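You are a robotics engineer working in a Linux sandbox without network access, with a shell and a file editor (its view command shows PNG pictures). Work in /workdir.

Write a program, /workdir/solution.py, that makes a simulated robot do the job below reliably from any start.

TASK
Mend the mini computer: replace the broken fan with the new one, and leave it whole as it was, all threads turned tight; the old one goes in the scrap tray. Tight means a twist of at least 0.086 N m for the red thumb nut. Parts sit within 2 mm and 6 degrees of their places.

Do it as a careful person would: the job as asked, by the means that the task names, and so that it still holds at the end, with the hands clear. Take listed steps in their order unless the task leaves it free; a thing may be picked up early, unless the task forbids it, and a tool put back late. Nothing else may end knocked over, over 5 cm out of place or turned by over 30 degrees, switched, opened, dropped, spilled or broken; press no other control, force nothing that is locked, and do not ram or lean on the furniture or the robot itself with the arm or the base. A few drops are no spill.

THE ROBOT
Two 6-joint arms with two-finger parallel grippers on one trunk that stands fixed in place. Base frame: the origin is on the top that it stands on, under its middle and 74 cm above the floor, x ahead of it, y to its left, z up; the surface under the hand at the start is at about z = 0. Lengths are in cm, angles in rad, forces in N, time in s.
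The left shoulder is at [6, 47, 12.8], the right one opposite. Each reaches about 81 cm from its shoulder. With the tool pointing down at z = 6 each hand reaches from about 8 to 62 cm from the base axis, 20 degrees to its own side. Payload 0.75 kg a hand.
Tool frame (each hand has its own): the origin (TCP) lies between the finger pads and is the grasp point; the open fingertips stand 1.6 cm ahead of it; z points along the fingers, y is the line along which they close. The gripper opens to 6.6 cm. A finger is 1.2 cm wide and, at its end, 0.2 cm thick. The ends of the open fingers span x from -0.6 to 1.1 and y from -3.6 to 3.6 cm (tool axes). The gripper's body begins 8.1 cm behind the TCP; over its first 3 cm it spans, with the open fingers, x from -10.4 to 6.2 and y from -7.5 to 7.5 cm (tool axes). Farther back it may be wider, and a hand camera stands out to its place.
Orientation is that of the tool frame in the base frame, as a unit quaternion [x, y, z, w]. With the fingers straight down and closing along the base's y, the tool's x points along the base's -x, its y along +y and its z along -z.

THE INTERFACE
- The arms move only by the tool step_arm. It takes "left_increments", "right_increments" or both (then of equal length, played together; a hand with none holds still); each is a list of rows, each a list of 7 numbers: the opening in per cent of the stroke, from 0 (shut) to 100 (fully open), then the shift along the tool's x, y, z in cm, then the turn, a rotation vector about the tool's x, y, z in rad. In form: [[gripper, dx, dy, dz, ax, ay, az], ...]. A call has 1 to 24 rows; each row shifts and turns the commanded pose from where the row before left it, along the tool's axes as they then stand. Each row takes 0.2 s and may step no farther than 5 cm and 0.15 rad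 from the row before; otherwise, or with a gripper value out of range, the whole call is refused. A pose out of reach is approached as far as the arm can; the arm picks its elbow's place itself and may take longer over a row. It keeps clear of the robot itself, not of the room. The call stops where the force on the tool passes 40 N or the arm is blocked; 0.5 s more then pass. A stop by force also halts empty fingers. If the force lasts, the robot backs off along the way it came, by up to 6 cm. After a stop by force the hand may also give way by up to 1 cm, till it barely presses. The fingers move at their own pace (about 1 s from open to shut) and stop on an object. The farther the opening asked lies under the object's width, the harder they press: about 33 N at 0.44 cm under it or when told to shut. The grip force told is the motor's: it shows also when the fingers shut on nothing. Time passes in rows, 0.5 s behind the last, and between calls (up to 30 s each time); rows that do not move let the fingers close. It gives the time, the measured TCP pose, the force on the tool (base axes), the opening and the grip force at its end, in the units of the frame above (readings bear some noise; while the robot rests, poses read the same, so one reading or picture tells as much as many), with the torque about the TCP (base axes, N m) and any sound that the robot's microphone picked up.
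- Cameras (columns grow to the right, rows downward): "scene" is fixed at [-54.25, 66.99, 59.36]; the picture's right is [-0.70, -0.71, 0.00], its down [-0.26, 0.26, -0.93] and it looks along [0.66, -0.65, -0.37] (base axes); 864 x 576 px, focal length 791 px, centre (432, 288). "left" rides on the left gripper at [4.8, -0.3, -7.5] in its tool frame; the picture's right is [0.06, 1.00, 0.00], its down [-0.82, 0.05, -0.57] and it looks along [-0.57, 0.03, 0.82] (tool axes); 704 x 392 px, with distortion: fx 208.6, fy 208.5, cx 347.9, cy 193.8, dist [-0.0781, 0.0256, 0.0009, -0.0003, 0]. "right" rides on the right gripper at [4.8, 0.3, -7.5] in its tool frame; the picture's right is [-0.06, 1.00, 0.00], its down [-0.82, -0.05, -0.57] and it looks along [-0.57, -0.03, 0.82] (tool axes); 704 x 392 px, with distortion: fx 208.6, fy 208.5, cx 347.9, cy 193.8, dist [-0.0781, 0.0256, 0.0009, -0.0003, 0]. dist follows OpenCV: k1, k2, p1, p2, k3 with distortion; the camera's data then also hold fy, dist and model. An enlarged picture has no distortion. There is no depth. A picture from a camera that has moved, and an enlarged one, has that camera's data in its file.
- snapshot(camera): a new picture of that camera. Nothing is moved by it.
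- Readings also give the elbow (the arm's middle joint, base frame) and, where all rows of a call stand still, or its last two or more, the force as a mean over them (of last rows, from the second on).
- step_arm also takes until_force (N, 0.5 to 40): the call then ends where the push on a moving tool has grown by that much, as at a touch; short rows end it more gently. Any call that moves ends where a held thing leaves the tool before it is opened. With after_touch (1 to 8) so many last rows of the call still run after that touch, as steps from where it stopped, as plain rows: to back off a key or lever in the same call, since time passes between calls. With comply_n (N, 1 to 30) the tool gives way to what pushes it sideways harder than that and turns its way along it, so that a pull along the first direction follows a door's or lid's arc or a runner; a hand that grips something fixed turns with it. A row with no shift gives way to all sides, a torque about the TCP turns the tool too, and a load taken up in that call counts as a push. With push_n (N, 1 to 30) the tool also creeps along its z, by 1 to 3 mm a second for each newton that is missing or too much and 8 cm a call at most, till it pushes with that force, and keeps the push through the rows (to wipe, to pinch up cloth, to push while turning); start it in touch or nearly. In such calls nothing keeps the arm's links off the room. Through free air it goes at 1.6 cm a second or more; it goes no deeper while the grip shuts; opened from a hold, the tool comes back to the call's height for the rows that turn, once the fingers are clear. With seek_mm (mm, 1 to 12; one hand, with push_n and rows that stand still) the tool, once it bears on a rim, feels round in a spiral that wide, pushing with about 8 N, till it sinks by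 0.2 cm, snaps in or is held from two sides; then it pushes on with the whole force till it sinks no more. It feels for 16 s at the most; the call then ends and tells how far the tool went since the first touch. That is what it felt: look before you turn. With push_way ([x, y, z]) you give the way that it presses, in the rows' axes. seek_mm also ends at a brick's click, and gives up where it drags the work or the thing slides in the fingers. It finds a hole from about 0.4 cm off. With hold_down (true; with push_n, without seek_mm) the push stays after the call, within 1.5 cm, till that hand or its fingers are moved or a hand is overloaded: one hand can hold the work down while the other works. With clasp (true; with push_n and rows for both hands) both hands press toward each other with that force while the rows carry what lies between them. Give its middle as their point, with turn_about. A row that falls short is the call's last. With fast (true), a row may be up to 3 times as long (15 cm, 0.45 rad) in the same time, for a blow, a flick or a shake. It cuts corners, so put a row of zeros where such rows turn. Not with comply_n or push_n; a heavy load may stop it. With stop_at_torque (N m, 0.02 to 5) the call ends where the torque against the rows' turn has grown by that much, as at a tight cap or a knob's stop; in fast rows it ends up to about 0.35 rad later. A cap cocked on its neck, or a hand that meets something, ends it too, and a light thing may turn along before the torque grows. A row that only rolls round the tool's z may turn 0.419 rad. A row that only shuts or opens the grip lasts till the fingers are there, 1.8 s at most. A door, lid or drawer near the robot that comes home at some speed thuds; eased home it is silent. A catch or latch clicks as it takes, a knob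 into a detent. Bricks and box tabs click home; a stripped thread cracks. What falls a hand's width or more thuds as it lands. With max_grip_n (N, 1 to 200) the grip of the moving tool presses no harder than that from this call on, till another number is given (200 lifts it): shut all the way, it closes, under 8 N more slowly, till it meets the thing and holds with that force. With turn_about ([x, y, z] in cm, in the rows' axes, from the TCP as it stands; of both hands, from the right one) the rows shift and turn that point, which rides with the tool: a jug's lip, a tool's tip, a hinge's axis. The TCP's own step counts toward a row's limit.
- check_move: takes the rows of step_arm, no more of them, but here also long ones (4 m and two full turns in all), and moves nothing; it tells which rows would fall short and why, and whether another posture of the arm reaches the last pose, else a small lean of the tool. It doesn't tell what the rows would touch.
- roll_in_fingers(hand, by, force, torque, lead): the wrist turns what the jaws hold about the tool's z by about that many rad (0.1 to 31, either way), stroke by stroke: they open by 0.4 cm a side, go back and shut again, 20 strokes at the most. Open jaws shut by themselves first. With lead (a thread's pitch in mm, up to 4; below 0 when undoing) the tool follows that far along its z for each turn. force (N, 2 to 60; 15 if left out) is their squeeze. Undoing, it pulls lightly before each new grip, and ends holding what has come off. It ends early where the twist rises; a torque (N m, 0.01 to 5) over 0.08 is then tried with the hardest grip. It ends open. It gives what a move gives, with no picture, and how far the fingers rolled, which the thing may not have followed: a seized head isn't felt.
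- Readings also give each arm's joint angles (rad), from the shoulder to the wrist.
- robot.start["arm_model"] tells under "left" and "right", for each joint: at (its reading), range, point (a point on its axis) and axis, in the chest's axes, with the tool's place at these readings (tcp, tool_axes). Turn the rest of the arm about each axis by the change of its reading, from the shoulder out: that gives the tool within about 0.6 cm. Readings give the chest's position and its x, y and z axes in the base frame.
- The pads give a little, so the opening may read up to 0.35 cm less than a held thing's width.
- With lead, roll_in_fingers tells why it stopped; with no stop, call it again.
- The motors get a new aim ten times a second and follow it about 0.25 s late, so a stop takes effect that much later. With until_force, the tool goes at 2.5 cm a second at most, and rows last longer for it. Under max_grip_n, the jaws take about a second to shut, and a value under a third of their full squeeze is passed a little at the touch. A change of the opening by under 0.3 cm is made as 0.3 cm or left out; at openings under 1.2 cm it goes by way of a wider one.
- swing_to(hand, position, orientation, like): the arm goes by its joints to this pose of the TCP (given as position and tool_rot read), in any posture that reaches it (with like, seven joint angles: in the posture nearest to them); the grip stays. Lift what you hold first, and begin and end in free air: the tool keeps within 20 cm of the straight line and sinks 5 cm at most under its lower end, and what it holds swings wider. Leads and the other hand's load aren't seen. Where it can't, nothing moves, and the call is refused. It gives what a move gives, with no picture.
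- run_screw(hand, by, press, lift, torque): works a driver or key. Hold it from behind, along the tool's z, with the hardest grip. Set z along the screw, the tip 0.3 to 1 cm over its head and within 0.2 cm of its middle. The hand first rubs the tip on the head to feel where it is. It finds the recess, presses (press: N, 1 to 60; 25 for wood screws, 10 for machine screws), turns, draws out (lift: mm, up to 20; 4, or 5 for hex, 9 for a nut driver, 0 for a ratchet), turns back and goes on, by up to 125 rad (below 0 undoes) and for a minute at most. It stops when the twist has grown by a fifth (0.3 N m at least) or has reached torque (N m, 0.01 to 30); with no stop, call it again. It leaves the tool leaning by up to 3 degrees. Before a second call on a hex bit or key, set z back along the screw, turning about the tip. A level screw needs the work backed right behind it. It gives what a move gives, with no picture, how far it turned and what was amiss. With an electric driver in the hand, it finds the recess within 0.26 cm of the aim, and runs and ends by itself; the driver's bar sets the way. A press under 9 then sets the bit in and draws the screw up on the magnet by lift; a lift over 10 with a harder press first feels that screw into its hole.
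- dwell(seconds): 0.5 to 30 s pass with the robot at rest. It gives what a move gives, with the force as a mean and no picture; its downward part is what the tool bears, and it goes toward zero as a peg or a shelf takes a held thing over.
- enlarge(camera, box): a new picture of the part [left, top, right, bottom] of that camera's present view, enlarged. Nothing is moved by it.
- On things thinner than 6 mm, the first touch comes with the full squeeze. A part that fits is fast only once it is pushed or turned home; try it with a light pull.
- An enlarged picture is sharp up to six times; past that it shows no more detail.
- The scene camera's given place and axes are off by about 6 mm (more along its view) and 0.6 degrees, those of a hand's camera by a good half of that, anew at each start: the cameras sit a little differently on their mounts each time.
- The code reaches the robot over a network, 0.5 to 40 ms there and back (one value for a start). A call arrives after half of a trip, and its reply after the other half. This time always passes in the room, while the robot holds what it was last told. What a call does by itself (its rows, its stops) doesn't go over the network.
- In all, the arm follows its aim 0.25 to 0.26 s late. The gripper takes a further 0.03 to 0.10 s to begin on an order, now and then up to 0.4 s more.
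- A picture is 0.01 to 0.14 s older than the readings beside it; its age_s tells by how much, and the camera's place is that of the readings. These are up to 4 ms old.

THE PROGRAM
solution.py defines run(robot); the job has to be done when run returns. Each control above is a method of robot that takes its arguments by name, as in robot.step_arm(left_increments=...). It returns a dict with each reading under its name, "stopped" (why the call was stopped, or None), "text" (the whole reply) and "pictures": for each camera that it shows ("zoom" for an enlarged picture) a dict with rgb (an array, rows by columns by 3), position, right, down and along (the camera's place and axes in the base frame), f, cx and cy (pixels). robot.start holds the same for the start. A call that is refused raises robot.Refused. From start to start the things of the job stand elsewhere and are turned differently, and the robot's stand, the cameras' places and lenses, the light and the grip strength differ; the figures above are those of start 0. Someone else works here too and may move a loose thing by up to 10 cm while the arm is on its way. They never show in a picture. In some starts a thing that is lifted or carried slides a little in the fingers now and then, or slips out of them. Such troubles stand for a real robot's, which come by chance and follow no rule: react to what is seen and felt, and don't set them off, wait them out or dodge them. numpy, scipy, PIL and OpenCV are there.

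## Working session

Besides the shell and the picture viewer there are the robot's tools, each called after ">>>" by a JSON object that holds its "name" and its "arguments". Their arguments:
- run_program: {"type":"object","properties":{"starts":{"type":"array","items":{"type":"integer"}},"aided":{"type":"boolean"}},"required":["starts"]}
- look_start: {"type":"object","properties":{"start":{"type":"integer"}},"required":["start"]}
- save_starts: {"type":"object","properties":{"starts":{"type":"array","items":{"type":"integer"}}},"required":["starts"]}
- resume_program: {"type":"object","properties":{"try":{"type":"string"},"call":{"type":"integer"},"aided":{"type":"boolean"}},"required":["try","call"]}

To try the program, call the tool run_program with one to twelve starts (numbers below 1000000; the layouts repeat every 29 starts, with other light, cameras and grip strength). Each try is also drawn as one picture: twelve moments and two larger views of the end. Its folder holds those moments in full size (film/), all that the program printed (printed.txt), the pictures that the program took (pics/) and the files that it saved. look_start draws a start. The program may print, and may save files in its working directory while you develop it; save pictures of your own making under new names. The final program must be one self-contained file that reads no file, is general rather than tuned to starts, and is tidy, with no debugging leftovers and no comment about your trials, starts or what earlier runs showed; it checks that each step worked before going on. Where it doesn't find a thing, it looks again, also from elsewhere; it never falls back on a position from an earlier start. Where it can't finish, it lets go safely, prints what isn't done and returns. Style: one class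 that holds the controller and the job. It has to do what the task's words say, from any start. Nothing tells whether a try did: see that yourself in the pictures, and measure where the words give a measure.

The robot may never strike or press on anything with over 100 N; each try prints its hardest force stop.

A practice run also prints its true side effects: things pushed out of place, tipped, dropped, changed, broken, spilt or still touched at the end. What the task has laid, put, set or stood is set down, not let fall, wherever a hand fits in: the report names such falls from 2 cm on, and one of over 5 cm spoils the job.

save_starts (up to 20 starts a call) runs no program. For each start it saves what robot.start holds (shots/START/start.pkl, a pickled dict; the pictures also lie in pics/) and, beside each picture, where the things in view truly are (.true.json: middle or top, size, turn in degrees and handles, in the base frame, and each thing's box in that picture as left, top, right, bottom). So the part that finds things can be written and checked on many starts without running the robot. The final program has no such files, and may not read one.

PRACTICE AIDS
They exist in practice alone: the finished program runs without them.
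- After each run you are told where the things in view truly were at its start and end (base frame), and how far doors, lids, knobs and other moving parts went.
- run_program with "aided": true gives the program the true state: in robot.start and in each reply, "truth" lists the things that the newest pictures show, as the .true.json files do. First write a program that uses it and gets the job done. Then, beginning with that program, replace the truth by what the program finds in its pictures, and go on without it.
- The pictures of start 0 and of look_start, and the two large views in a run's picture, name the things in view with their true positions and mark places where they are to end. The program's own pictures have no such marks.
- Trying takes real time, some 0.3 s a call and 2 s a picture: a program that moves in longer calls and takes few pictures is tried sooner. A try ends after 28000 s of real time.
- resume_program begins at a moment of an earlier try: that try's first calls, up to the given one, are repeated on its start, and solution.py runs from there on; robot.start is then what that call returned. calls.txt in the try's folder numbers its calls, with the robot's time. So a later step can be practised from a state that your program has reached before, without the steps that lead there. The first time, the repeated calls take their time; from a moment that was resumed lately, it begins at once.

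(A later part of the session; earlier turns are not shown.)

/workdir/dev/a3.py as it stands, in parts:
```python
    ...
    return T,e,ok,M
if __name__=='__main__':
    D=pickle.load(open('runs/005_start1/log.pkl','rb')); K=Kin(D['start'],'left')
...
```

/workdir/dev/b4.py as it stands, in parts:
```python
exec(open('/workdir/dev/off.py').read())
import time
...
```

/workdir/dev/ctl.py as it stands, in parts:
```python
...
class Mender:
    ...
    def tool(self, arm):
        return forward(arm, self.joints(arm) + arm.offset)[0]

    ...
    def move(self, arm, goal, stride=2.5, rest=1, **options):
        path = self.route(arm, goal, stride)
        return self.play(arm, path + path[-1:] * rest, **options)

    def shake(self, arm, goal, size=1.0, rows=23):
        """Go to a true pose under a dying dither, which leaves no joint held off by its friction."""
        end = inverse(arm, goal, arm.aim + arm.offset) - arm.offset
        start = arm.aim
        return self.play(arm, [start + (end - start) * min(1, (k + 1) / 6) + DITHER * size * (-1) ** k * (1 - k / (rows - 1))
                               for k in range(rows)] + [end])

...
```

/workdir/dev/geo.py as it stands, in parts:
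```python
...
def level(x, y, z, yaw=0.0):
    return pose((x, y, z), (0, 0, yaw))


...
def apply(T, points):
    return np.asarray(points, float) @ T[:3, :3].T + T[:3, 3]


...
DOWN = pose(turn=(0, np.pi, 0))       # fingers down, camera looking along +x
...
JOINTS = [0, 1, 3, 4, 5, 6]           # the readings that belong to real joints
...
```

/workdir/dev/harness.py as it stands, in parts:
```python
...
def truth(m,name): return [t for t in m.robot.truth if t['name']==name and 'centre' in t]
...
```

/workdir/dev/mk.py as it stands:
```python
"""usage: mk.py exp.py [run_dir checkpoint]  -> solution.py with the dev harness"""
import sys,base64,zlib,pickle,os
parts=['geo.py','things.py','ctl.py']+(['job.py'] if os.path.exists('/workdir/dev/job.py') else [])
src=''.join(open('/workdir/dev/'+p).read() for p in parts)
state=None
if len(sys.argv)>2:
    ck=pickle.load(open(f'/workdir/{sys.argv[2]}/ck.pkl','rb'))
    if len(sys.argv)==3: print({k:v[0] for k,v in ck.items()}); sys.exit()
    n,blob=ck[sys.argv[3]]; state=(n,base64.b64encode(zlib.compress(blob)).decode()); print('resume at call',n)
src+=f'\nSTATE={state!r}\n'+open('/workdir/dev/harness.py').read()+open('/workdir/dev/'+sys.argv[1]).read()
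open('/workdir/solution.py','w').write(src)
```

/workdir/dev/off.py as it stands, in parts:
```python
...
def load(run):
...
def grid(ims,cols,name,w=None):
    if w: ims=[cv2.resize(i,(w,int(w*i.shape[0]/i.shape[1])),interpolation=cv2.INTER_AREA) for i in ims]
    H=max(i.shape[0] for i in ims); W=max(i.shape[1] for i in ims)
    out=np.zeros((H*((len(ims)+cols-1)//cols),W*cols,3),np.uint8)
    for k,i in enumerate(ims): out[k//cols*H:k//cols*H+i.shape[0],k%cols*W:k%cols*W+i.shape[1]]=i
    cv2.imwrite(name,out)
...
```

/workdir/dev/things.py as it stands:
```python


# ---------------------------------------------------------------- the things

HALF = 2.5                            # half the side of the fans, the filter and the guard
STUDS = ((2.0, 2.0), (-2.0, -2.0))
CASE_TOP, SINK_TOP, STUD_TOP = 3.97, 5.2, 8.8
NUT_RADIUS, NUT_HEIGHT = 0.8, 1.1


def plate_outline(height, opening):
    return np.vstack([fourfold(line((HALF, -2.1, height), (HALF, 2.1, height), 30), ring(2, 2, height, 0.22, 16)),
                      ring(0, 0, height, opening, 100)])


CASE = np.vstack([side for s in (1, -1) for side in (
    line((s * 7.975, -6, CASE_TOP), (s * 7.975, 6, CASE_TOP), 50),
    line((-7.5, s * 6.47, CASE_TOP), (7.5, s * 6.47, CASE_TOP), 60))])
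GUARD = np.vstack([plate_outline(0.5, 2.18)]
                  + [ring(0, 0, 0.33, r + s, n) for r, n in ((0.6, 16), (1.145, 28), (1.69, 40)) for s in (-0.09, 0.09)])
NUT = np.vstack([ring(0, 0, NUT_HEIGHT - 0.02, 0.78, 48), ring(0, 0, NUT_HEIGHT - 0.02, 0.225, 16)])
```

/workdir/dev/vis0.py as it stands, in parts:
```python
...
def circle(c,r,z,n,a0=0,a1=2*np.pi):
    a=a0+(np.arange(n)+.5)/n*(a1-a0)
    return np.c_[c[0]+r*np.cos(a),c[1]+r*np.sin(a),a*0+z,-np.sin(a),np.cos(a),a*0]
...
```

>>> {"name": "run_program", "arguments": {"starts": [6,13], "aided": true}}

```text
start 6: the program ran to its end; ended at 49 s after 31 calls; force stops 0; side effects: none; picture: runs/013_start6/film.png
truly, at the start (base frame, cm): mini computer middle [34.5, -0.6, 4.4], turned -98.0 degrees; new fan middle [14.4, -1.6, 0.8], turned 46.0 degrees; dust filter middle [34.5, -0.6, 7.0], turned -98.0 degrees; finger guard middle [34.5, -0.6, 7.5], turned -98.0 degrees; red thumb nut middle [32.8, 1.6, 8.3], turned -98.0 degrees; red thumb nut middle [36.3, -2.9, 8.3], turned -98.0 degrees; broken fan middle [34.5, -0.6, 5.9], turned -98.0 degrees; scrap tray top [34.8, -19.6, 0.4], turned -54.0 degrees; scrap tray middle [34.8, -19.6, 1.4], turned -54.0 degrees; leaflet middle [58.3, 7.4, 13.3], turned -81.0 degrees
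truly, at the end (base frame, cm): mini computer middle [34.5, -0.6, 4.4], turned -98.0 degrees; new fan middle [14.4, -1.6, 0.8], turned 46.0 degrees; dust filter middle [34.5, -0.6, 7.0], turned -98.0 degrees; finger guard middle [34.5, -0.6, 7.5], turned -98.0 degrees; red thumb nut middle [32.8, 1.6, 8.3], turned -98.0 degrees; red thumb nut middle [36.3, -2.9, 8.3], turned -98.0 degrees; broken fan middle [34.5, -0.6, 5.9], turned -98.0 degrees; scrap tray top [34.8, -19.6, 0.4], turned -54.0 degrees; scrap tray middle [34.8, -19.6, 1.4], turned -54.0 degrees; leaflet middle [58.3, 7.4, 13.3], turned -81.0 degrees
dwell 11.5 [-0.  -0.1  0.1] [ 0.1  0.8 -1.8  0.   1.   0.1] [ 0.7  0.5 -1.4]
dwell 12.7 [-0.1 -0.1  0.3] [ 0.2  0.6 -2.1  0.   1.5  0.2] [ 0.1 -0.6 -1.5]
dwell 14.0 [-0.1 -0.2  0.5] [ 0.6 -2.9  3.7 -0.7 -3.6  0.5] [-0.3  0.2 -1.1]
dwell 15.4 [-0.1 -0.3  0.9] [ 0.7 -1.8  0.4 -0.7 -1.3  0.6] [ 0.9 -0.2 -1.2]
dwell 17.0 [-0.2 -0.4  1. ] [ 0.9 -1.4 -0.7 -0.7 -0.6  0.8] [ 1.1 -0.1  0. ]
dwell 18.6 [-0.2 -0.4  1.2] [ 0.9 -1.2 -1.7 -0.7  0.2  0.8] [ 1.1 -0.5 -0.7]
dwell10 29.2 [-0.6 -0.5  2. ] [ 1.3 -4.1  0.9  0.4 -1.3  1.3] [ 2.6 -4.9  1.3]
zero 29.9 [-0.6 -0.5  2. ] [ 1.3 -4.1  0.9  0.4 -1.3  1.3] [ 3.9 -4.9  0.8]
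zero 30.9 [-0.6 -0.4  2. ] [ 1.2 -4.8  2.2  0.4 -1.9  1.2] [ 2.7 -4.9  1.9]
zero 32.0 [-0.7 -0.4  2. ] [ 1.3 -5.2  2.9  0.4 -2.2  1.4] [ 2.2 -4.8  1.2]
zero 33.4 [-0.7 -0.4  2. ] [ 1.3 -5.2  2.9  0.4 -2.2  1.4] [ 3.1 -4.3  0.7]
zero 34.9 [-0.7 -0.4  2. ] [ 1.3 -5.2  2.9  0.4 -2.2  1.4] [ 2.3 -3.2  0.1]
tiny 35.6 [-0.7 -0.4  2. ] [ 1.3 -5.2  2.9  0.4 -2.2  1.4] [ 0.9 -2.8  1.5]
tiny 36.4 [-0.8 -0.3  2. ] [ 1.4 -6.3  5.   0.4 -3.2 -0.6] [ 2.6 -3.   0.8]
tiny 37.1 [-0.8 -0.3  2. ] [ 1.4 -6.3  5.   0.4 -3.2 -0.6] [ 1.6 -3.1  0.6]
tiny 37.9 [-0.8 -0.3  2.1] [ 1.4 -6.2  4.5  0.4 -2.8 -0.6] [ 1.5 -3.7  0.9]
tiny 38.6 [-0.8 -0.3  2.1] [ 1.4 -6.2  4.5  0.4 -2.8 -0.6] [ 2.6 -3.4  0.7]
dwell 39.7 [-0.8 -0.3  2.1] [ 1.4 -6.2  4.5  0.4 -2.8 -0.6] [ 1.4 -2.8  0.8]
dwell 40.8 [-0.8 -0.3  2.1] [ 1.4 -6.2  4.5  0.4 -2.8 -0.6] [ 2.1 -2.9  0.8]
dwell 42.2 [-0.9 -0.3  2.2] [ 1.5 -6.5  4.7  0.4 -2.7 -0.4] [ 2.1 -2.2  1. ]
dwell 43.6 [-0.9 -0.3  2.2] [ 1.5 -6.5  4.7  0.4 -2.7 -0.4] [ 2.1 -2.6 -0.3]
roll 44.4 [-0.9 -0.3  2.2] [  1.7  -6.8   5.3  -0.2  -3.1 -90.3] [ 2.1 -4.4  0.9]
roll 45.1 [-0.9 -0.3  2.2] [ 1.6 -6.5  4.7  0.3 -2.7 -6.4] [ 1.6 -1.5 -0.3]
roll 45.9 [-1.3  0.3  2.4] [  1.6  -7.9   6.7   0.4  -0.7 -92.4] [-3.6  7.2 -2.7]
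roll 46.6 [-0.9 -0.   1.2] [ 1.6 -6.8  8.6 -0.7 -4.6 -4.4] [ 0.1  1.6 -1.5]
other 47.4 [-1.1  0.3  1.3] [ 1.4 -5.2  5.4 -0.  -0.2 -4.6] [-2.7  3.5 -1.6]
other 48.1 [-1.1  0.3  1.4] [ 2.  -6.7  7.9 -1.7 -2.2 -4.2] [-2.2  3.1 -1.4]
other 48.8 [-1.1  0.2  1.6] [ 2.1 -5.9  5.6 -1.7 -0.8 -4.1] [-1.   2.7 -2.8]

start 13: the program ran to its end; ended at 49 s after 31 calls; force stops 0; side effects: none; picture: runs/013_start13/film.png
truly, at the start (base frame, cm): mini computer middle [22.1, 8.7, 4.4], turned -104.0 degrees; new fan middle [18.7, -8.7, 0.8], turned -28.0 degrees; dust filter middle [22.1, 8.7, 7.0], turned -104.0 degrees; finger guard middle [22.1, 8.7, 7.5], turned -104.0 degrees; red thumb nut middle [20.6, 11.2, 8.3], turned -104.0 degrees; red thumb nut middle [23.5, 6.3, 8.3], turned -104.0 degrees; broken fan middle [22.1, 8.7, 5.9], turned -104.0 degrees; scrap tray top [34.9, -15.4, 0.4], turned 165.0 degrees; scrap tray middle [34.9, -15.4, 1.4], turned 165.0 degrees; leaflet middle [55.8, 5.5, 13.3], turned -89.0 degrees
truly, at the end (base frame, cm): mini computer middle [22.1, 8.7, 4.4], turned -104.0 degrees; new fan middle [18.7, -8.7, 0.8], turned -28.0 degrees; dust filter middle [22.1, 8.7, 7.0], turned -104.0 degrees; finger guard middle [22.1, 8.7, 7.5], turned -104.0 degrees; red thumb nut middle [20.6, 11.2, 8.3], turned -104.0 degrees; red thumb nut middle [23.5, 6.3, 8.3], turned -104.0 degrees; broken fan middle [22.1, 8.7, 5.9], turned -104.0 degrees; scrap tray top [34.9, -15.4, 0.4], turned 165.0 degrees; scrap tray middle [34.9, -15.4, 1.4], turned 165.0 degrees; leaflet middle [55.8, 5.5, 13.3], turned -89.0 degrees
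dwell 12.4 [-0.  -0.1  0.1] [ 0.1  0.2 -0.6  0.   0.4  0.1] [-0.9  1.6 -1.4]
dwell 13.6 [-0.  -0.2  0.2] [ 0.2  0.4 -1.3  0.   0.9  0.2] [-0.6  0.7 -0.6]
dwell 14.9 [ 0.1 -0.3  0.3] [ 0.9  0.3 -1.4 -1.9  0.4  1.4] [-0.5  1.1 -0.8]
dwell 16.3 [ 0.1 -0.4  0.4] [ 0.7 -0.7 -0.4 -1.1 -1.5  1. ] [-1.2  0.1 -0.2]
dwell 17.8 [ 0.2 -0.5  0.5] [ 0.5 -0.4 -1.2 -1.1 -1.   0.8] [-0.4  0.5 -0.7]
dwell 19.4 [ 0.1 -0.8  0.7] [ 1.   0.2 -2.7 -1.1 -0.1  1.3] [-1.5  0.6 -0.2]
dwell10 29.9 [ 0.3 -1.2  1.2] [ 0.6  0.  -4.2 -0.3 -0.3  0.7] [-0.5  0.  -0.9]
zero 30.7 [ 0.3 -1.2  1.2] [ 0.6  0.  -4.2 -0.3 -0.3  0.7] [ 0.3  0.4 -1.1]
zero 31.6 [ 0.3 -1.2  1.2] [ 0.6  0.  -4.2 -0.3 -0.3  0.7] [-0.3  0.6  0.2]
zero 32.7 [ 0.3 -1.3  1.2] [ 0.7  0.3 -4.6 -0.3 -0.2  0.8] [-0.2  0.1 -0.2]
zero 34.0 [ 0.4 -1.2  1.2] [ 0.4  0.1 -4.4 -0.3 -0.2  0.4] [-0.4 -0.2 -0.3]
zero 35.5 [ 0.4 -1.2  1.2] [ 0.4  0.1 -4.4 -0.3 -0.2  0.4] [0.  0.1 0.7]
tiny 36.2 [ 0.4 -1.2  1.2] [ 0.4  0.1 -4.4 -0.3 -0.2  0.4] [0.2 0.6 0.4]
tiny 37.0 [ 0.4 -1.2  1.2] [ 0.4  0.1 -4.4 -0.3 -0.2  0.4] [-0.9  0.1  0.1]
tiny 37.7 [ 0.4 -1.2  1.3] [ 0.4  0.1 -4.6 -0.3  0.1  0.4] [0. 0. 0.]
tiny 38.4 [ 0.5 -1.3  1.3] [ 0.2  0.5 -5.2 -0.3  0.3  0.3] [-0.6 -0.2 -0.5]
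tiny 39.1 [ 0.5 -1.3  1.3] [ 0.2  0.5 -5.2 -0.3  0.3  0.3] [-0.9 -0.3  0.3]
dwell 40.1 [ 0.5 -1.3  1.3] [ 0.2  0.5 -5.2 -0.3  0.3  0.3] [ 0.4 -0.1  0.2]
dwell 41.2 [ 0.5 -1.3  1.3] [ 0.2  0.5 -5.2 -0.3  0.3  0.3] [-0.4  0.9 -1. ]
dwell 42.6 [ 0.5 -1.3  1.3] [ 0.2  0.5 -5.2 -0.3  0.3  0.3] [0.  0.1 0.2]
dwell 44.0 [ 0.5 -1.3  1.4] [ 0.2  0.4 -5.4 -0.3  0.6  0.3] [0.2 0.2 0.5]
roll 44.7 [ 0.6 -1.5  1.3] [   0.4    1.    -6.    -0.7    0.3 -101.5] [0.4 0.  0.6]
roll 45.4 [ 1.2 -1.9  1.4] [ 0.3 -0.3 -4.4 -2.6 -5.  -9.1] [ 1.9 -2.4  0.5]
roll 46.1 [ 1.3 -2.   1.4] [   0.2   -0.1   -4.7   -2.6   -5.2 -103.1] [ 0.4 -1.9 -0.6]
roll 46.8 [ 0.9 -1.2  1.3] [  0.2   0.2  -4.7  -2.3  -0.7 -13.3] [ 0.1 -0.2 -0.8]
other 47.6 [ 1.  -1.2  1.3] [ -0.    0.3  -4.9  -2.3  -0.6 -13.5] [ 0.2  0.7 -0.2]
other 48.3 [ 1.  -1.2  1.3] [ -0.1   0.3  -4.9  -2.3  -0.6 -11.5] [0.5 0.5 0.1]
other 49.0 [ 1.  -1.2  1.4] [ -0.1   0.2  -5.1  -2.3  -0.3 -11.5] [0.5 0.  0. ]
```

```bash
cd /workdir
cat > dev/x4.py <<'EOF'
def exp(m):
    L,R=m.left,m.right
    t=truth(m,'mini computer')[0]; P=level(*t['centre'][:2],0,np.radians(t['yaw']))
    m.move(R,level(28,-40,28)@DOWN)
    G=level(P[0,3],P[1,3],13)@DOWN
    m.move(L,G); m.shake(L,G); m.now=m.robot.dwell(seconds=20)
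    p0=m.tool(L); rad=(p0[:2,3]-(6,47)); rad/=np.linalg.norm(rad); Rr=np.array([[*rad,0],[-rad[1],rad[0],0],[0,0,1]])
    q0=np.array(m.now['left_joint angles'])
    Z=[100,0,0,0,0,0,0]
    for k,sizes in ((3,(.003,.01,.03,.1)),(6,(.001,.003,.01,.03,.1,.4))):
      for s in sizes:
        out=[]
        for n in range(8):
            a=list(Z); a[k]=s; b=list(Z); b[k]=-s
            m.now=m.robot.step_arm(left_increments=[a,b,Z,Z,Z])
            out.append(np.r_[Rr@(m.tool(L)-p0)[:3,3]*10,Rr@m.now['left_mean force'],(np.array(m.now['left_joint angles'])-q0)[JOINTS]*1e3])
        print('axis',k,'size',s); print(np.array(out).round(1))
EOF
python3 dev/mk.py x4.py
```

```text
(no output)
```

>>> {"name": "run_program", "arguments": {"starts": [6], "aided": true}}

```text
start 6: the program ran to its end; ended at 155 s after 84 calls; force stops 0; side effects: none; picture: runs/014_start6/film.png
truly, at the start (base frame, cm): mini computer middle [34.5, -0.6, 4.4], turned -98.0 degrees; new fan middle [14.4, -1.6, 0.8], turned 46.0 degrees; dust filter middle [34.5, -0.6, 7.0], turned -98.0 degrees; finger guard middle [34.5, -0.6, 7.5], turned -98.0 degrees; red thumb nut middle [32.8, 1.6, 8.3], turned -98.0 degrees; red thumb nut middle [36.3, -2.9, 8.3], turned -98.0 degrees; broken fan middle [34.5, -0.6, 5.9], turned -98.0 degrees; scrap tray top [34.8, -19.6, 0.4], turned -54.0 degrees; scrap tray middle [34.8, -19.6, 1.4], turned -54.0 degrees; leaflet middle [58.3, 7.4, 13.3], turned -81.0 degrees
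truly, at the end (base frame, cm): mini computer middle [34.5, -0.6, 4.4], turned -98.0 degrees; new fan middle [14.4, -1.6, 0.8], turned 46.0 degrees; dust filter middle [34.5, -0.6, 7.0], turned -98.0 degrees; finger guard middle [34.5, -0.6, 7.5], turned -98.0 degrees; red thumb nut middle [32.8, 1.6, 8.3], turned -98.0 degrees; red thumb nut middle [36.3, -2.9, 8.3], turned -98.0 degrees; broken fan middle [34.5, -0.6, 5.9], turned -98.0 degrees; scrap tray top [34.8, -19.6, 0.4], turned -54.0 degrees; scrap tray middle [34.8, -19.6, 1.4], turned -54.0 degrees; leaflet middle [58.3, 7.4, 13.3], turned -81.0 degrees
[ 0.2  0.1  1.7  4.8  0.1  0.4  0.  -3.   2.  -1.  -2.   0. ]
 [ 0.1  0.2  1.8  0.9 -0.3 -0.   0.  -3.   2.  -1.  -2.   0. ]]
axis 6 size 0.01
[[-0.5  0.2  3.8 -7.9 -0.3 -2.7  0.  -3.  -5.  -1.   7.  -5. ]
 [-0.3  0.2  3.8  0.3 -0.   0.2  0.  -3.  -5.  -1.   5.  -2. ]
 [-0.3  0.2  3.8  0.  -0.   0.4  0.  -3.  -5.  -1.   5.  -2. ]
 [-0.2  0.2  3.8  0.2  0.2  0.2  0.  -3.  -5.  -1.   5.  -2. ]
 [-0.2  0.2  3.8  0.  -0.   0.4  0.  -3.  -5.   0.   5.  -2. ]
 [-0.1  0.2  3.8  0.2 -0.1  0.3  0.  -3.  -5.   0.   5.  -2. ]
 [-0.1  0.2  4.3 -9.1  0.3 -2.4  0.  -3.  -7.   0.   7.  -2. ]
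 [-0.1  0.2  4.5 -3.4 -0.  -1.1  0.  -3.  -7.   0.   7.  -2. ]]
axis 6 size 0.03
[[  0.8   0.3   4.3   0.2   0.    0.1   0.   -3.   -7.    0.    3.   -9. ]
 [ -0.    0.1  -0.6   4.7  -0.2   0.3   0.   -3.    9.    0.   -7.   -5. ]
 [  0.3   0.4   6.8  -6.2   0.4  -1.2   0.   -3.  -15.    0.   12.   -4. ]
 [  1.1   0.1   4.1   0.6  -0.2   0.5   0.   -3.   -7.    0.    0.   -5. ]
 [ -0.    0.4   0.7  -2.6  -0.   -1.    0.   -3.    6.    0.   -4.   -4. ]
 [ -0.    0.4   2.6  -3.    0.   -1.    0.   -3.    0.   -1.    2.   -5. ]
 [  0.1   0.4   2.8  -4.9  -0.1  -2.    0.   -3.   -1.   -1.    2.   -4. ]
 [ -0.    0.4   3.   -3.7  -0.2  -1.1   0.   -3.   -3.   -1.    3.   -5. ]]
axis 6 size 0.1
[[  0.    0.4   3.   -0.3   0.   -0.2   0.   -3.   -3.   -1.    3.   -5. ]
 [  0.1   0.4   3.1  -4.8  -0.1  -1.3   0.   -3.   -3.    0.    3.   -5. ]
 [  0.1   0.4   3.3  -5.    0.   -1.5   0.   -3.   -3.    0.    3.   -5. ]
 [  0.4   0.3   3.3   5.7   0.2   1.4   0.   -3.   -3.    0.    2.   -2. ]
 [  1.    0.2   3.2   6.6   0.1   1.8   0.   -3.   -3.    0.   -2.   -4. ]
 [ -0.1   0.3  -2.    9.6   0.3   1.6   0.   -3.   16.    0.  -12.   -5. ]
 [ -0.3   0.2   3.3  -3.4   0.3  -1.1   0.   -3.   -1.    0.    3.   -4. ]
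 [ -0.3   0.2   3.4  -5.1   0.1  -1.6   0.   -3.   -3.    0.    3.   -4. ]]
axis 6 size 0.4
[[ -0.4  -0.    3.6  -5.6   0.1  -1.9   0.   -3.   -3.    0.    5.   -2. ]
 [ -0.3  -0.2   3.7  -5.   -0.4  -1.5   0.   -3.   -3.    2.    5.   -5. ]
 [  0.2  -0.2   2.9   0.5   0.    0.1   0.   -3.   -1.    2.    0.  -11. ]
 [ -1.1   0.4   0.8   1.    0.3  -0.4   0.   -3.    6.    0.    2.   -2. ]
 [ -1.    0.5   3.6  -6.2   0.2  -2.2   0.   -3.   -3.   -1.    7.   -5. ]
 [  0.6   0.6   5.4  -0.7   0.1  -0.    0.   -3.  -10.   -1.    5.   -5. ]
 [  1.2   0.6   2.6   5.7  -0.    1.4   0.   -3.    0.   -1.   -5.   -5. ]
 [ -1.1   0.8   1.8  -3.9   0.5  -1.8   0.   -5.    4.   -1.    2.   -5. ]]
```

```bash
cd /workdir; cat runs/014_start6/printed.txt
```

```text
axis 3 size 0.003
[[-0.   0.   0.1  4.7  0.1  0.4  0.   0.   0.   0.   0.   0. ]
 [-0.   0.   0.2  4.3  0.2  0.5  0.   0.   0.   0.   0.   0. ]
 [-0.1 -0.1  0.3  4.   0.2  0.4  0.   0.   0.   0.   0.   0. ]
 [-0.1 -0.1  0.4  4.   0.2  0.   0.   0.   0.   0.   0.   0. ]
 [-0.1 -0.   0.5  3.5  0.   0.3  0.  -1.   0.   0.   0.   0. ]
 [-0.1 -0.1  0.7  3.3  0.1  0.2  0.  -1.   0.   0.   0.   0. ]
 [-0.1 -0.1  0.8  3.5  0.1  0.2  0.  -1.   0.   0.   0.   0. ]
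 [-0.1 -0.1  0.9  2.9 -0.1  0.2  0.  -1.   0.   0.   0.   0. ]]
axis 3 size 0.01
[[-0.1 -0.1  1.   2.7 -0.   0.1  0.  -1.   2.   0.   0.   0. ]
 [ 0.  -0.1  1.1  0.1  0.4 -0.2  0.  -1.   0.   0.   0.   0. ]
 [ 0.  -0.1  1.2  0.2  0.1 -0.   0.  -1.   0.   0.   0.   0. ]
 [ 0.  -0.1  1.2  0.1 -0.1 -0.6  0.  -1.   0.   0.   0.   0. ]
 [ 0.  -0.1  1.2  4.4 -0.1  0.8  0.  -1.   0.   0.   0.   0. ]
 [ 0.  -0.1  1.3  4.3  0.2  0.5  0.  -3.   0.   0.  -2.   0. ]
 [-0.   0.   1.3  3.9 -0.5  0.8  0.  -3.   2.   0.  -2.   0. ]
 [-0.   0.   1.3  3.6 -0.   0.8  0.  -3.   2.   0.  -2.   0. ]]
axis 3 size 0.03
[[-0.   0.   1.4  3.1 -0.   0.8  0.  -3.   2.   0.  -2.   0. ]
 [-0.1  0.1  1.4  2.3 -0.1  0.4  0.  -3.   2.   0.  -2.   0. ]
 [-0.1  0.1  1.6 -4.  -0.  -1.6  0.  -3.   2.   0.   0.   0. ]
 [-0.   0.   1.9 -4.3  0.  -1.5  0.  -3.   0.   0.   0.   0. ]
 [-0.  -0.   2.1 -4.2  0.3 -1.3  0.  -3.   0.   0.   0.   0. ]
 [ 0.1 -0.1  2.3 -3.3  0.2 -1.6  0.  -3.   0.   0.   0.   0. ]
 [-0.2  0.   2.7 -6.2 -0.  -2.8  0.  -3.  -1.   0.   3.   0. ]
 [-0.1  0.1  2.9 -5.7  0.1 -2.3  0.  -3.  -1.  -1.   3.   0. ]]
axis 3 size 0.1
[[-0.   0.   3.1 -4.1  0.  -1.7  0.  -3.  -3.  -1.   3.   0. ]
 [ 0.1  0.1  3.2  0.2 -0.3 -0.3  0.  -3.  -3.  -1.   3.   0. ]
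 [ 0.1  0.   3.2 -0.2  0.  -0.2  0.  -3.  -3.  -1.   3.   0. ]
 [ 0.5  0.1  3.   1.1 -0.   0.   0.  -3.  -3.  -1.   2.   0. ]
 [ 0.1  0.1  3.3 -6.5 -0.1 -2.1  0.  -3.  -3.  -1.   3.   0. ]
 [ 0.2  0.1  3.5 -8.9 -0.2 -2.2  0.  -3.  -5.  -1.   5.   0. ]
 [-0.   0.   3.8 -6.3  0.1 -1.7  0.  -3.  -5.  -1.   5.   0. ]
 [ 0.5  0.1  3.8  2.5 -0.2  1.   0.  -3.  -5.  -1.   3.   0. ]]
axis 6 size 0.001
[[ 0.5  0.1  3.8  2.2  0.2  0.8  0.  -3.  -5.  -1.   3.   0. ]
 [-0.1  0.1  4.1 -7.2  0.2 -2.3  0.  -3.  -7.  -1.   7.   0. ]
 [ 0.5  0.1  4.1  3.2 -0.   1.2  0.  -3.  -7.  -1.   3.   0. ]
 [ 0.5  0.1  4.1 -5.3  0.  -1.3  0.  -3.  -7.  -1.   3.   0. ]
 [ 0.6  0.   4.2 -5.3 -0.  -1.5  0.  -3.  -7.  -1.   3.   0. ]
 [ 0.6  0.1  4.3 -4.4 -0.1 -1.4  0.  -3.  -8.  -1.   3.   0. ]
 [ 0.5  0.1  4.3 -0.5 -0.  -0.2  0.  -3.  -8.  -1.   3.   0. ]
 [ 0.3  0.2  2.9  7.7 -0.1  1.8  0.  -3.  -3.  -1.   2.   0. ]]
axis 6 size 0.003
[[ 0.2  0.2  2.9  0.4 -0.1 -0.   0.  -3.  -3.  -1.   0.   0. ]
 [-0.1  0.3  3.  -4.4 -0.1 -1.6  0.  -3.  -3.  -1.   3.   0. ]
 [ 0.   0.2  3.1 -2.8 -0.  -0.9  0.  -3.  -3.  -1.   3.   0. ]
 [ 0.4  0.2  2.9  7.3  0.5  1.8  0.  -3.  -3.  -1.   0.   0. ]
 [ 0.2  0.2  2.9  3.8 -0.2  0.8  0.  -3.  -1.  -1.   0.   0. ]
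 [ 0.2  0.2  2.8  3.9  0.1  0.9  0.  -3.  -1.  -1.   0.   0. ]
 [ 0.2  0.1  1.7  4.8  0.1  0.4  0.  -3.   2.  -1.  -2.   0. ]
 [ 0.1  0.2  1.8  0.9 -0.3 -0.   0.  -3.   2.  -1.  -2.   0. ]]
axis 6 size 0.01
[[-0.5  0.2  3.8 -7.9 -0.3 -2.7  0.  -3.  -5.  -1.   7.  -5. ]
 [-0.3  0.2  3.8  0.3 -0.   0.2  0.  -3.  -5.  -1.   5.  -2. ]
 [-0.3  0.2  3.8  0.  -0.   0.4  0.  -3.  -5.  -1.   5.  -2. ]
 [-0.2  0.2  3.8  0.2  0.2  0.2  0.  -3.  -5.  -1.   5.  -2. ]
 [-0.2  0.2  3.8  0.  -0.   0.4  0.  -3.  -5.   0.   5.  -2. ]
 [-0.1  0.2  3.8  0.2 -0.1  0.3  0.  -3.  -5.   0.   5.  -2. ]
 [-0.1  0.2  4.3 -9.1  0.3 -2.4  0.  -3.  -7.   0.   7.  -2. ]
 [-0.1  0.2  4.5 -3.4 -0.  -1.1  0.  -3.  -7.   0.   7.  -2. ]]
axis 6 size 0.03
[[  0.8   0.3   4.3   0.2   0.    0.1   0.   -3.   -7.    0.    3.   -9. ]
 [ -0.    0.1  -0.6   4.7  -0.2   0.3   0.   -3.    9.    0.   -7.   -5. ]
 [  0.3   0.4   6.8  -6.2   0.4  -1.2   0.   -3.  -15.    0.   12.   -4. ]
 [  1.1   0.1   4.1   0.6  -0.2   0.5   0.   -3.   -7.    0.    0.   -5. ]
 [ -0.    0.4   0.7  -2.6  -0.   -1.    0.   -3.    6.    0.   -4.   -4. ]
 [ -0.    0.4   2.6  -3.    0.   -1.    0.   -3.    0.   -1.    2.   -5. ]
 [  0.1   0.4   2.8  -4.9  -0.1  -2.    0.   -3.   -1.   -1.    2.   -4. ]
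 [ -0.    0.4   3.   -3.7  -0.2  -1.1   0.   -3.   -3.   -1.    3.   -5. ]]
axis 6 size 0.1
[[  0.    0.4   3.   -0.3   0.   -0.2   0.   -3.   -3.   -1.    3.   -5. ]
 [  0.1   0.4   3.1  -4.8  -0.1  -1.3   0.   -3.   -3.    0.    3.   -5. ]
 [  0.1   0.4   3.3  -5.    0.   -1.5   0.   -3.   -3.    0.    3.   -5. ]
 [  0.4   0.3   3.3   5.7   0.2   1.4   0.   -3.   -3.    0.    2.   -2. ]
 [  1.    0.2   3.2   6.6   0.1   1.8   0.   -3.   -3.    0.   -2.   -4. ]
 [ -0.1   0.3  -2.    9.6   0.3   1.6   0.   -3.   16.    0.  -12.   -5. ]
 [ -0.3   0.2   3.3  -3.4   0.3  -1.1   0.   -3.   -1.    0.    3.   -4. ]
 [ -0.3   0.2   3.4  -5.1   0.1  -1.6   0.   -3.   -3.    0.    3.   -4. ]]
axis 6 size 0.4
[[ -0.4  -0.    3.6  -5.6   0.1  -1.9   0.   -3.   -3.    0.    5.   -2. ]
 [ -0.3  -0.2   3.7  -5.   -0.4  -1.5   0.   -3.   -3.    2.    5.   -5. ]
 [  0.2  -0.2   2.9   0.5   0.    0.1   0.   -3.   -1.    2.    0.  -11. ]
 [ -1.1   0.4   0.8   1.    0.3  -0.4   0.   -3.    6.    0.    2.   -2. ]
 [ -1.    0.5   3.6  -6.2   0.2  -2.2   0.   -3.   -3.   -1.    7.   -5. ]
 [  0.6   0.6   5.4  -0.7   0.1  -0.    0.   -3.  -10.   -1.    5.   -5. ]
 [  1.2   0.6   2.6   5.7  -0.    1.4   0.   -3.    0.   -1.   -5.   -5. ]
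 [ -1.1   0.8   1.8  -3.9   0.5  -1.8   0.   -5.    4.   -1.    2.   -5. ]]
```

```bash
cd /workdir
cat > dev/b5.py <<'EOF'
exec(open('/workdir/dev/off.py').read())
import json,glob
def layout(s):
    d={}
    for f in sorted(glob.glob(f'/workdir/shots/{s}/pics/*.true.json')):
        for t in json.load(open(f))['things']:
            if 'centre' in t: d[t['name']]=t
    return d
def corners(t):
    h=np.array(t['size'][:2])/2
    return apply(level(*t['centre'][:2],0,np.radians(t['yaw'])),[(a*h[0],b*h[1],0) for a,b in((1,1),(1,-1),(-1,-1),(-1,1))])[:,:2]
def gap(A,B):
    P=np.vstack([A[i]+np.outer(np.linspace(0,1,60),A[(i+1)%4]-A[i]) for i in range(4)])
    return min(-cv2.pointPolygonTest(B.astype(np.float32),tuple(map(float,p)),True) for p in P)
if __name__=='__main__':
  ims=[]
  for s in range(29):
    d=layout(s); im=np.full((400,330,3),255,np.uint8); px=lambda p:np.round(np.c_[(165-np.array(p)[...,1]*4).ravel(),(330-np.array(p)[...,0]*4).ravel()]).astype(np.int32)
    for y in(47,-47): cv2.circle(im,tuple(px([6,y])[0]),57*4,(200,200,200),1)
    for n,c in(('mini computer',(120,120,120)),('new fan',(0,100,255)),('scrap tray',(0,200,200)),('leaflet',(200,100,0))):
        if n in d: cv2.polylines(im,[px(corners(d[n]))],True,c,2)
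    cv2.circle(im,tuple(px([0,0])[0]),20,(0,0,0),1); cv2.putText(im,str(s),(5,390),0,1,(0,0,0),2); ims.append(im[40:])
    c={n:corners(t) for n,t in d.items()}; D=lambda n:np.round([np.hypot(d[n]['centre'][0]-6,d[n]['centre'][1]-y) for y in(47,-47)])
    print(s,'pc',D('mini computer'),'fan',D('new fan'),'tray',D('scrap tray'),'gaps fan-pc,fan-tray,fan-leaf,pc-leaf,tray-leaf,pc-tray',np.round([gap(c[a],c[b]) for a,b in(('new fan','mini computer'),('new fan','scrap tray'),('new fan','leaflet'),('mini computer','leaflet'),('scrap tray','leaflet'),('mini computer','scrap tray'))],1),'fan-mast',np.hypot(*d['new fan']['centre'][:2]).round(1),'leaf xmin',c['leaflet'][:,0].min().round(1))
  grid(ims,6,'m1.png')
EOF
python3 dev/b5.py
```

```text
0 pc [47. 51.] fan [67. 46.] tray [77. 33.] gaps fan-pc,fan-tray,fan-leaf,pc-leaf,tray-leaf,pc-tray [11.7  5.5  6.1 13.9  8.6 12. ] fan-mast 38.8 leaf xmin 42.2Traceback (most recent call last):
  File "/workdir/dev/b5.py", line 24, in <module>
    print(s,'pc',D('mini computer'),'fan',D('new fan'),'tray',D('scrap tray'),'gaps fan-pc,fan-tray,fan-leaf,pc-leaf,tray-leaf,pc-tray',np.round([gap(c[a],c[b]) for a,b in(('new fan','mini computer'),('new fan','scrap tray'),('new fan','leaflet'),('mini computer','leaflet'),('scrap tray','leaflet'),('mini computer','scrap tray'))],1),'fan-mast',np.hypot(*d['new fan']['centre'][:2]).round(1),'leaf xmin',c['leaflet'][:,0].min().round(1))
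                                                                                                                                                           ~^^^
KeyError: 'leaflet'
```

View /workdir/m1.png

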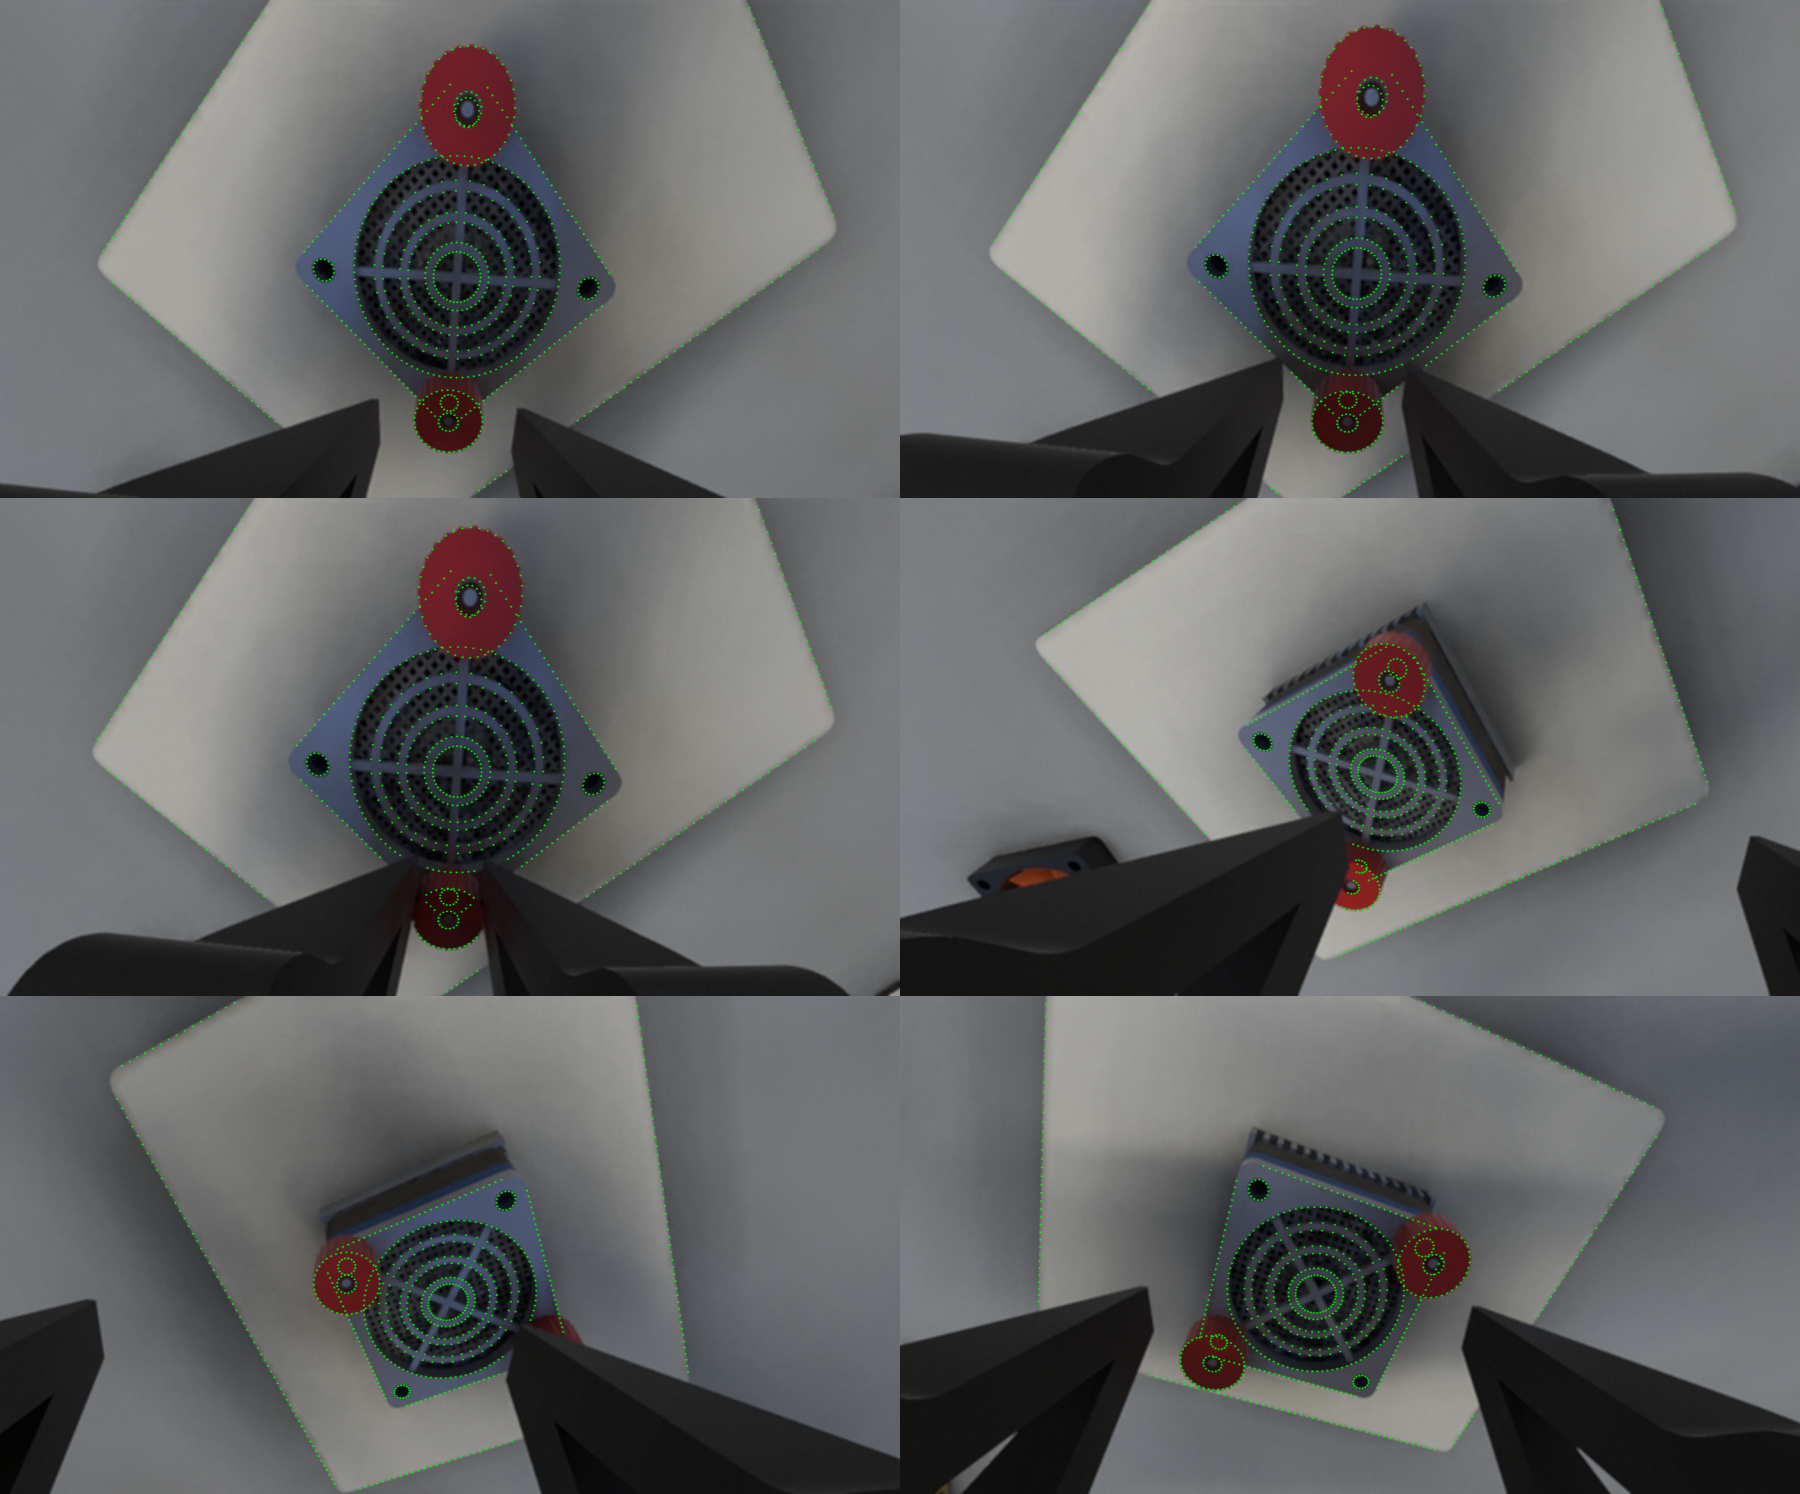

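```bash
cd /workdir; python3 - <<'EOF'
s=open('dev/b5.py').read()
s=s.replace("    c={n:corners(t)","    for n in('leaflet','new fan','scrap tray','mini computer'): d.setdefault(n,dict(centre=[199,199,0],size=[1,1,1],yaw=0))\n    c={n:corners(t)").replace("'gaps fan-pc,fan-tray,fan-leaf,pc-leaf,tray-leaf,pc-tray',","")
open('dev/b5.py','w').write(s)
EOF
echo 'gaps fan-pc,fan-tray,fan-leaf,pc-leaf,tray-leaf,pc-tray'; python3 dev/b5.py
```

```text
gaps fan-pc,fan-tray,fan-leaf,pc-leaf,tray-leaf,pc-tray
0 pc [47. 51.] fan [67. 46.] tray [77. 33.] [11.7  5.5  6.1 13.9  8.6 12. ] fan-mast 38.8 leaf xmin 42.2
1 pc [36. 64.] fan [55. 62.] tray [68. 37.] [  9.5  13.8 247.3 248.3 267.4  14.9] fan-mast 41.0 leaf xmin 198.5
2 pc [44. 57.] fan [60. 39.] tray [76. 35.] [ 6.3  7.9 24.6 12.  11.1 16.9] fan-mast 24.2 leaf xmin 45.0
3 pc [41. 57.] fan [53. 43.] tray [72. 43.] [ 4.3 14.8 23.3 10.2  5.2 12.9] fan-mast 16.6 leaf xmin 37.8
4 pc [50. 59.] fan [64. 31.] tray [49. 47.] [18.3  5.1 33.5  3.8 21.9  2.6] fan-mast 19.8 leaf xmin 42.4
5 pc [51. 46.] fan [74. 25.] tray [69. 44.] [10.7 10.3 25.9 19.5  4.8  7.7] fan-mast 32.5 leaf xmin 46.6
6 pc [55. 54.] fan [49. 46.] tray [73. 40.] [ 9.8 18.2 31.6  6.6 10.3  2.3] fan-mast 14.5 leaf xmin 45.5
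7 pc [48. 52.] fan [76. 29.] tray [72. 22.] [16.8  6.6 10.7  3.6 21.6 14.9] fan-mast 37.6 leaf xmin 33.0
8 pc [53. 56.] fan [65. 40.] tray [75. 27.] [ 3.3  4.8 16.   5.9 17.6 13.2] fan-mast 32.3 leaf xmin 47.0
9 pc [35. 61.] fan [53. 43.] tray [72. 27.] [ 6.7  8.8 16.5  5.1  9.4 19.2] fan-mast 15.1 leaf xmin 31.0
10 pc [47. 53.] fan [71. 37.] tray [82. 21.] [11.4  5.  12.6 10.8 22.7 18.3] fan-mast 36.3 leaf xmin 43.6
11 pc [53. 54.] fan [78. 27.] tray [64. 31.] [15.6  9.3 16.5  7.  29.5 12.6] fan-mast 37.7 leaf xmin 44.8
12 pc [39. 59.] fan [65. 41.] tray [65. 32.] [14.2  3.9  4.6  9.6 14.3 11.8] fan-mast 32.2 leaf xmin 35.7
13 pc [42. 58.] fan [57. 40.] tray [69. 43.] [ 6.7  8.9 24.3 15.6  4.5  8.5] fan-mast 20.6 leaf xmin 45.8
14 pc [41. 55.] fan [56. 57.] tray [66. 36.] [ 9.6 10.6  4.2 19.7  9.2  9.6] fan-mast 37.5 leaf xmin 42.3
15 pc [44. 60.] fan [63. 45.] tray [60. 36.] [ 6.7  6.8 10.2  6.8 22.3 11.5] fan-mast 34.1 leaf xmin 45.6
16 pc [43. 58.] fan [58. 40.] tray [70. 43.] [ 5.9 10.2 22.9 10.9  9.5 10.1] fan-mast 21.5 leaf xmin 44.8
17 pc [42. 62.] fan [61. 41.] tray [63. 32.] [ 9.2  2.8 16.1  3.8 24.7 13.8] fan-mast 27.2 leaf xmin 42.2
18 pc [41. 60.] fan [52. 43.] tray [67. 45.] [ 6.5 13.9 31.1 16.5  4.9 10.1] fan-mast 15.2 leaf xmin 47.4
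19 pc [50. 53.] fan [56. 38.] tray [78. 27.] [10.7 16.1 34.5  5.2 15.3 15.2] fan-mast 10.5 leaf xmin 37.0
20 pc [43. 56.] fan [65. 44.] tray [80. 39.] [ 8.5  3.9 16.3 15.  16.7 17.7] fan-mast 35.1 leaf xmin 42.1
21 pc [41. 58.] fan [50. 62.] tray [64. 41.] [ 3.8 10.7 10.9 20.5 14.9  6.3] fan-mast 36.6 leaf xmin 47.3
22 pc [40. 57.] fan [61. 34.] tray [79. 23.] [10.1  6.9 18.5  6.1  8.8 22.3] fan-mast 19.7 leaf xmin 30.9
23 pc [36. 60.] fan [62. 34.] tray [67. 32.] [18.9 13.6 36.8 11.5  9.7 17.7] fan-mast 14.8 leaf xmin 34.1
24 pc [44. 52.] fan [60. 48.] tray [75. 31.] [10.1  7.1  8.3 17.5  9.  15.6] fan-mast 33.2 leaf xmin 43.8
25 pc [36. 62.] fan [54. 51.] tray [246. 313.] [  5.6 258.2 258.2 247.7   0.  247.7] fan-mast 30.1 leaf xmin 198.5
26 pc [32. 63.] fan [56. 39.] tray [76. 24.] [12.7 12.1 17.3  5.3 13.2 28.6] fan-mast 15.5 leaf xmin 24.1
27 pc [39. 65.] fan [55. 51.] tray [72. 30.] [ 4.4 12.4  9.7 13.7  8.  22.7] fan-mast 30.9 leaf xmin 38.4
28 pc [51. 46.] fan [70. 34.] tray [83. 26.] [ 7.3  4.7 11.6 12.2  7.6 17.5] fan-mast 32.5 leaf xmin 39.4
```

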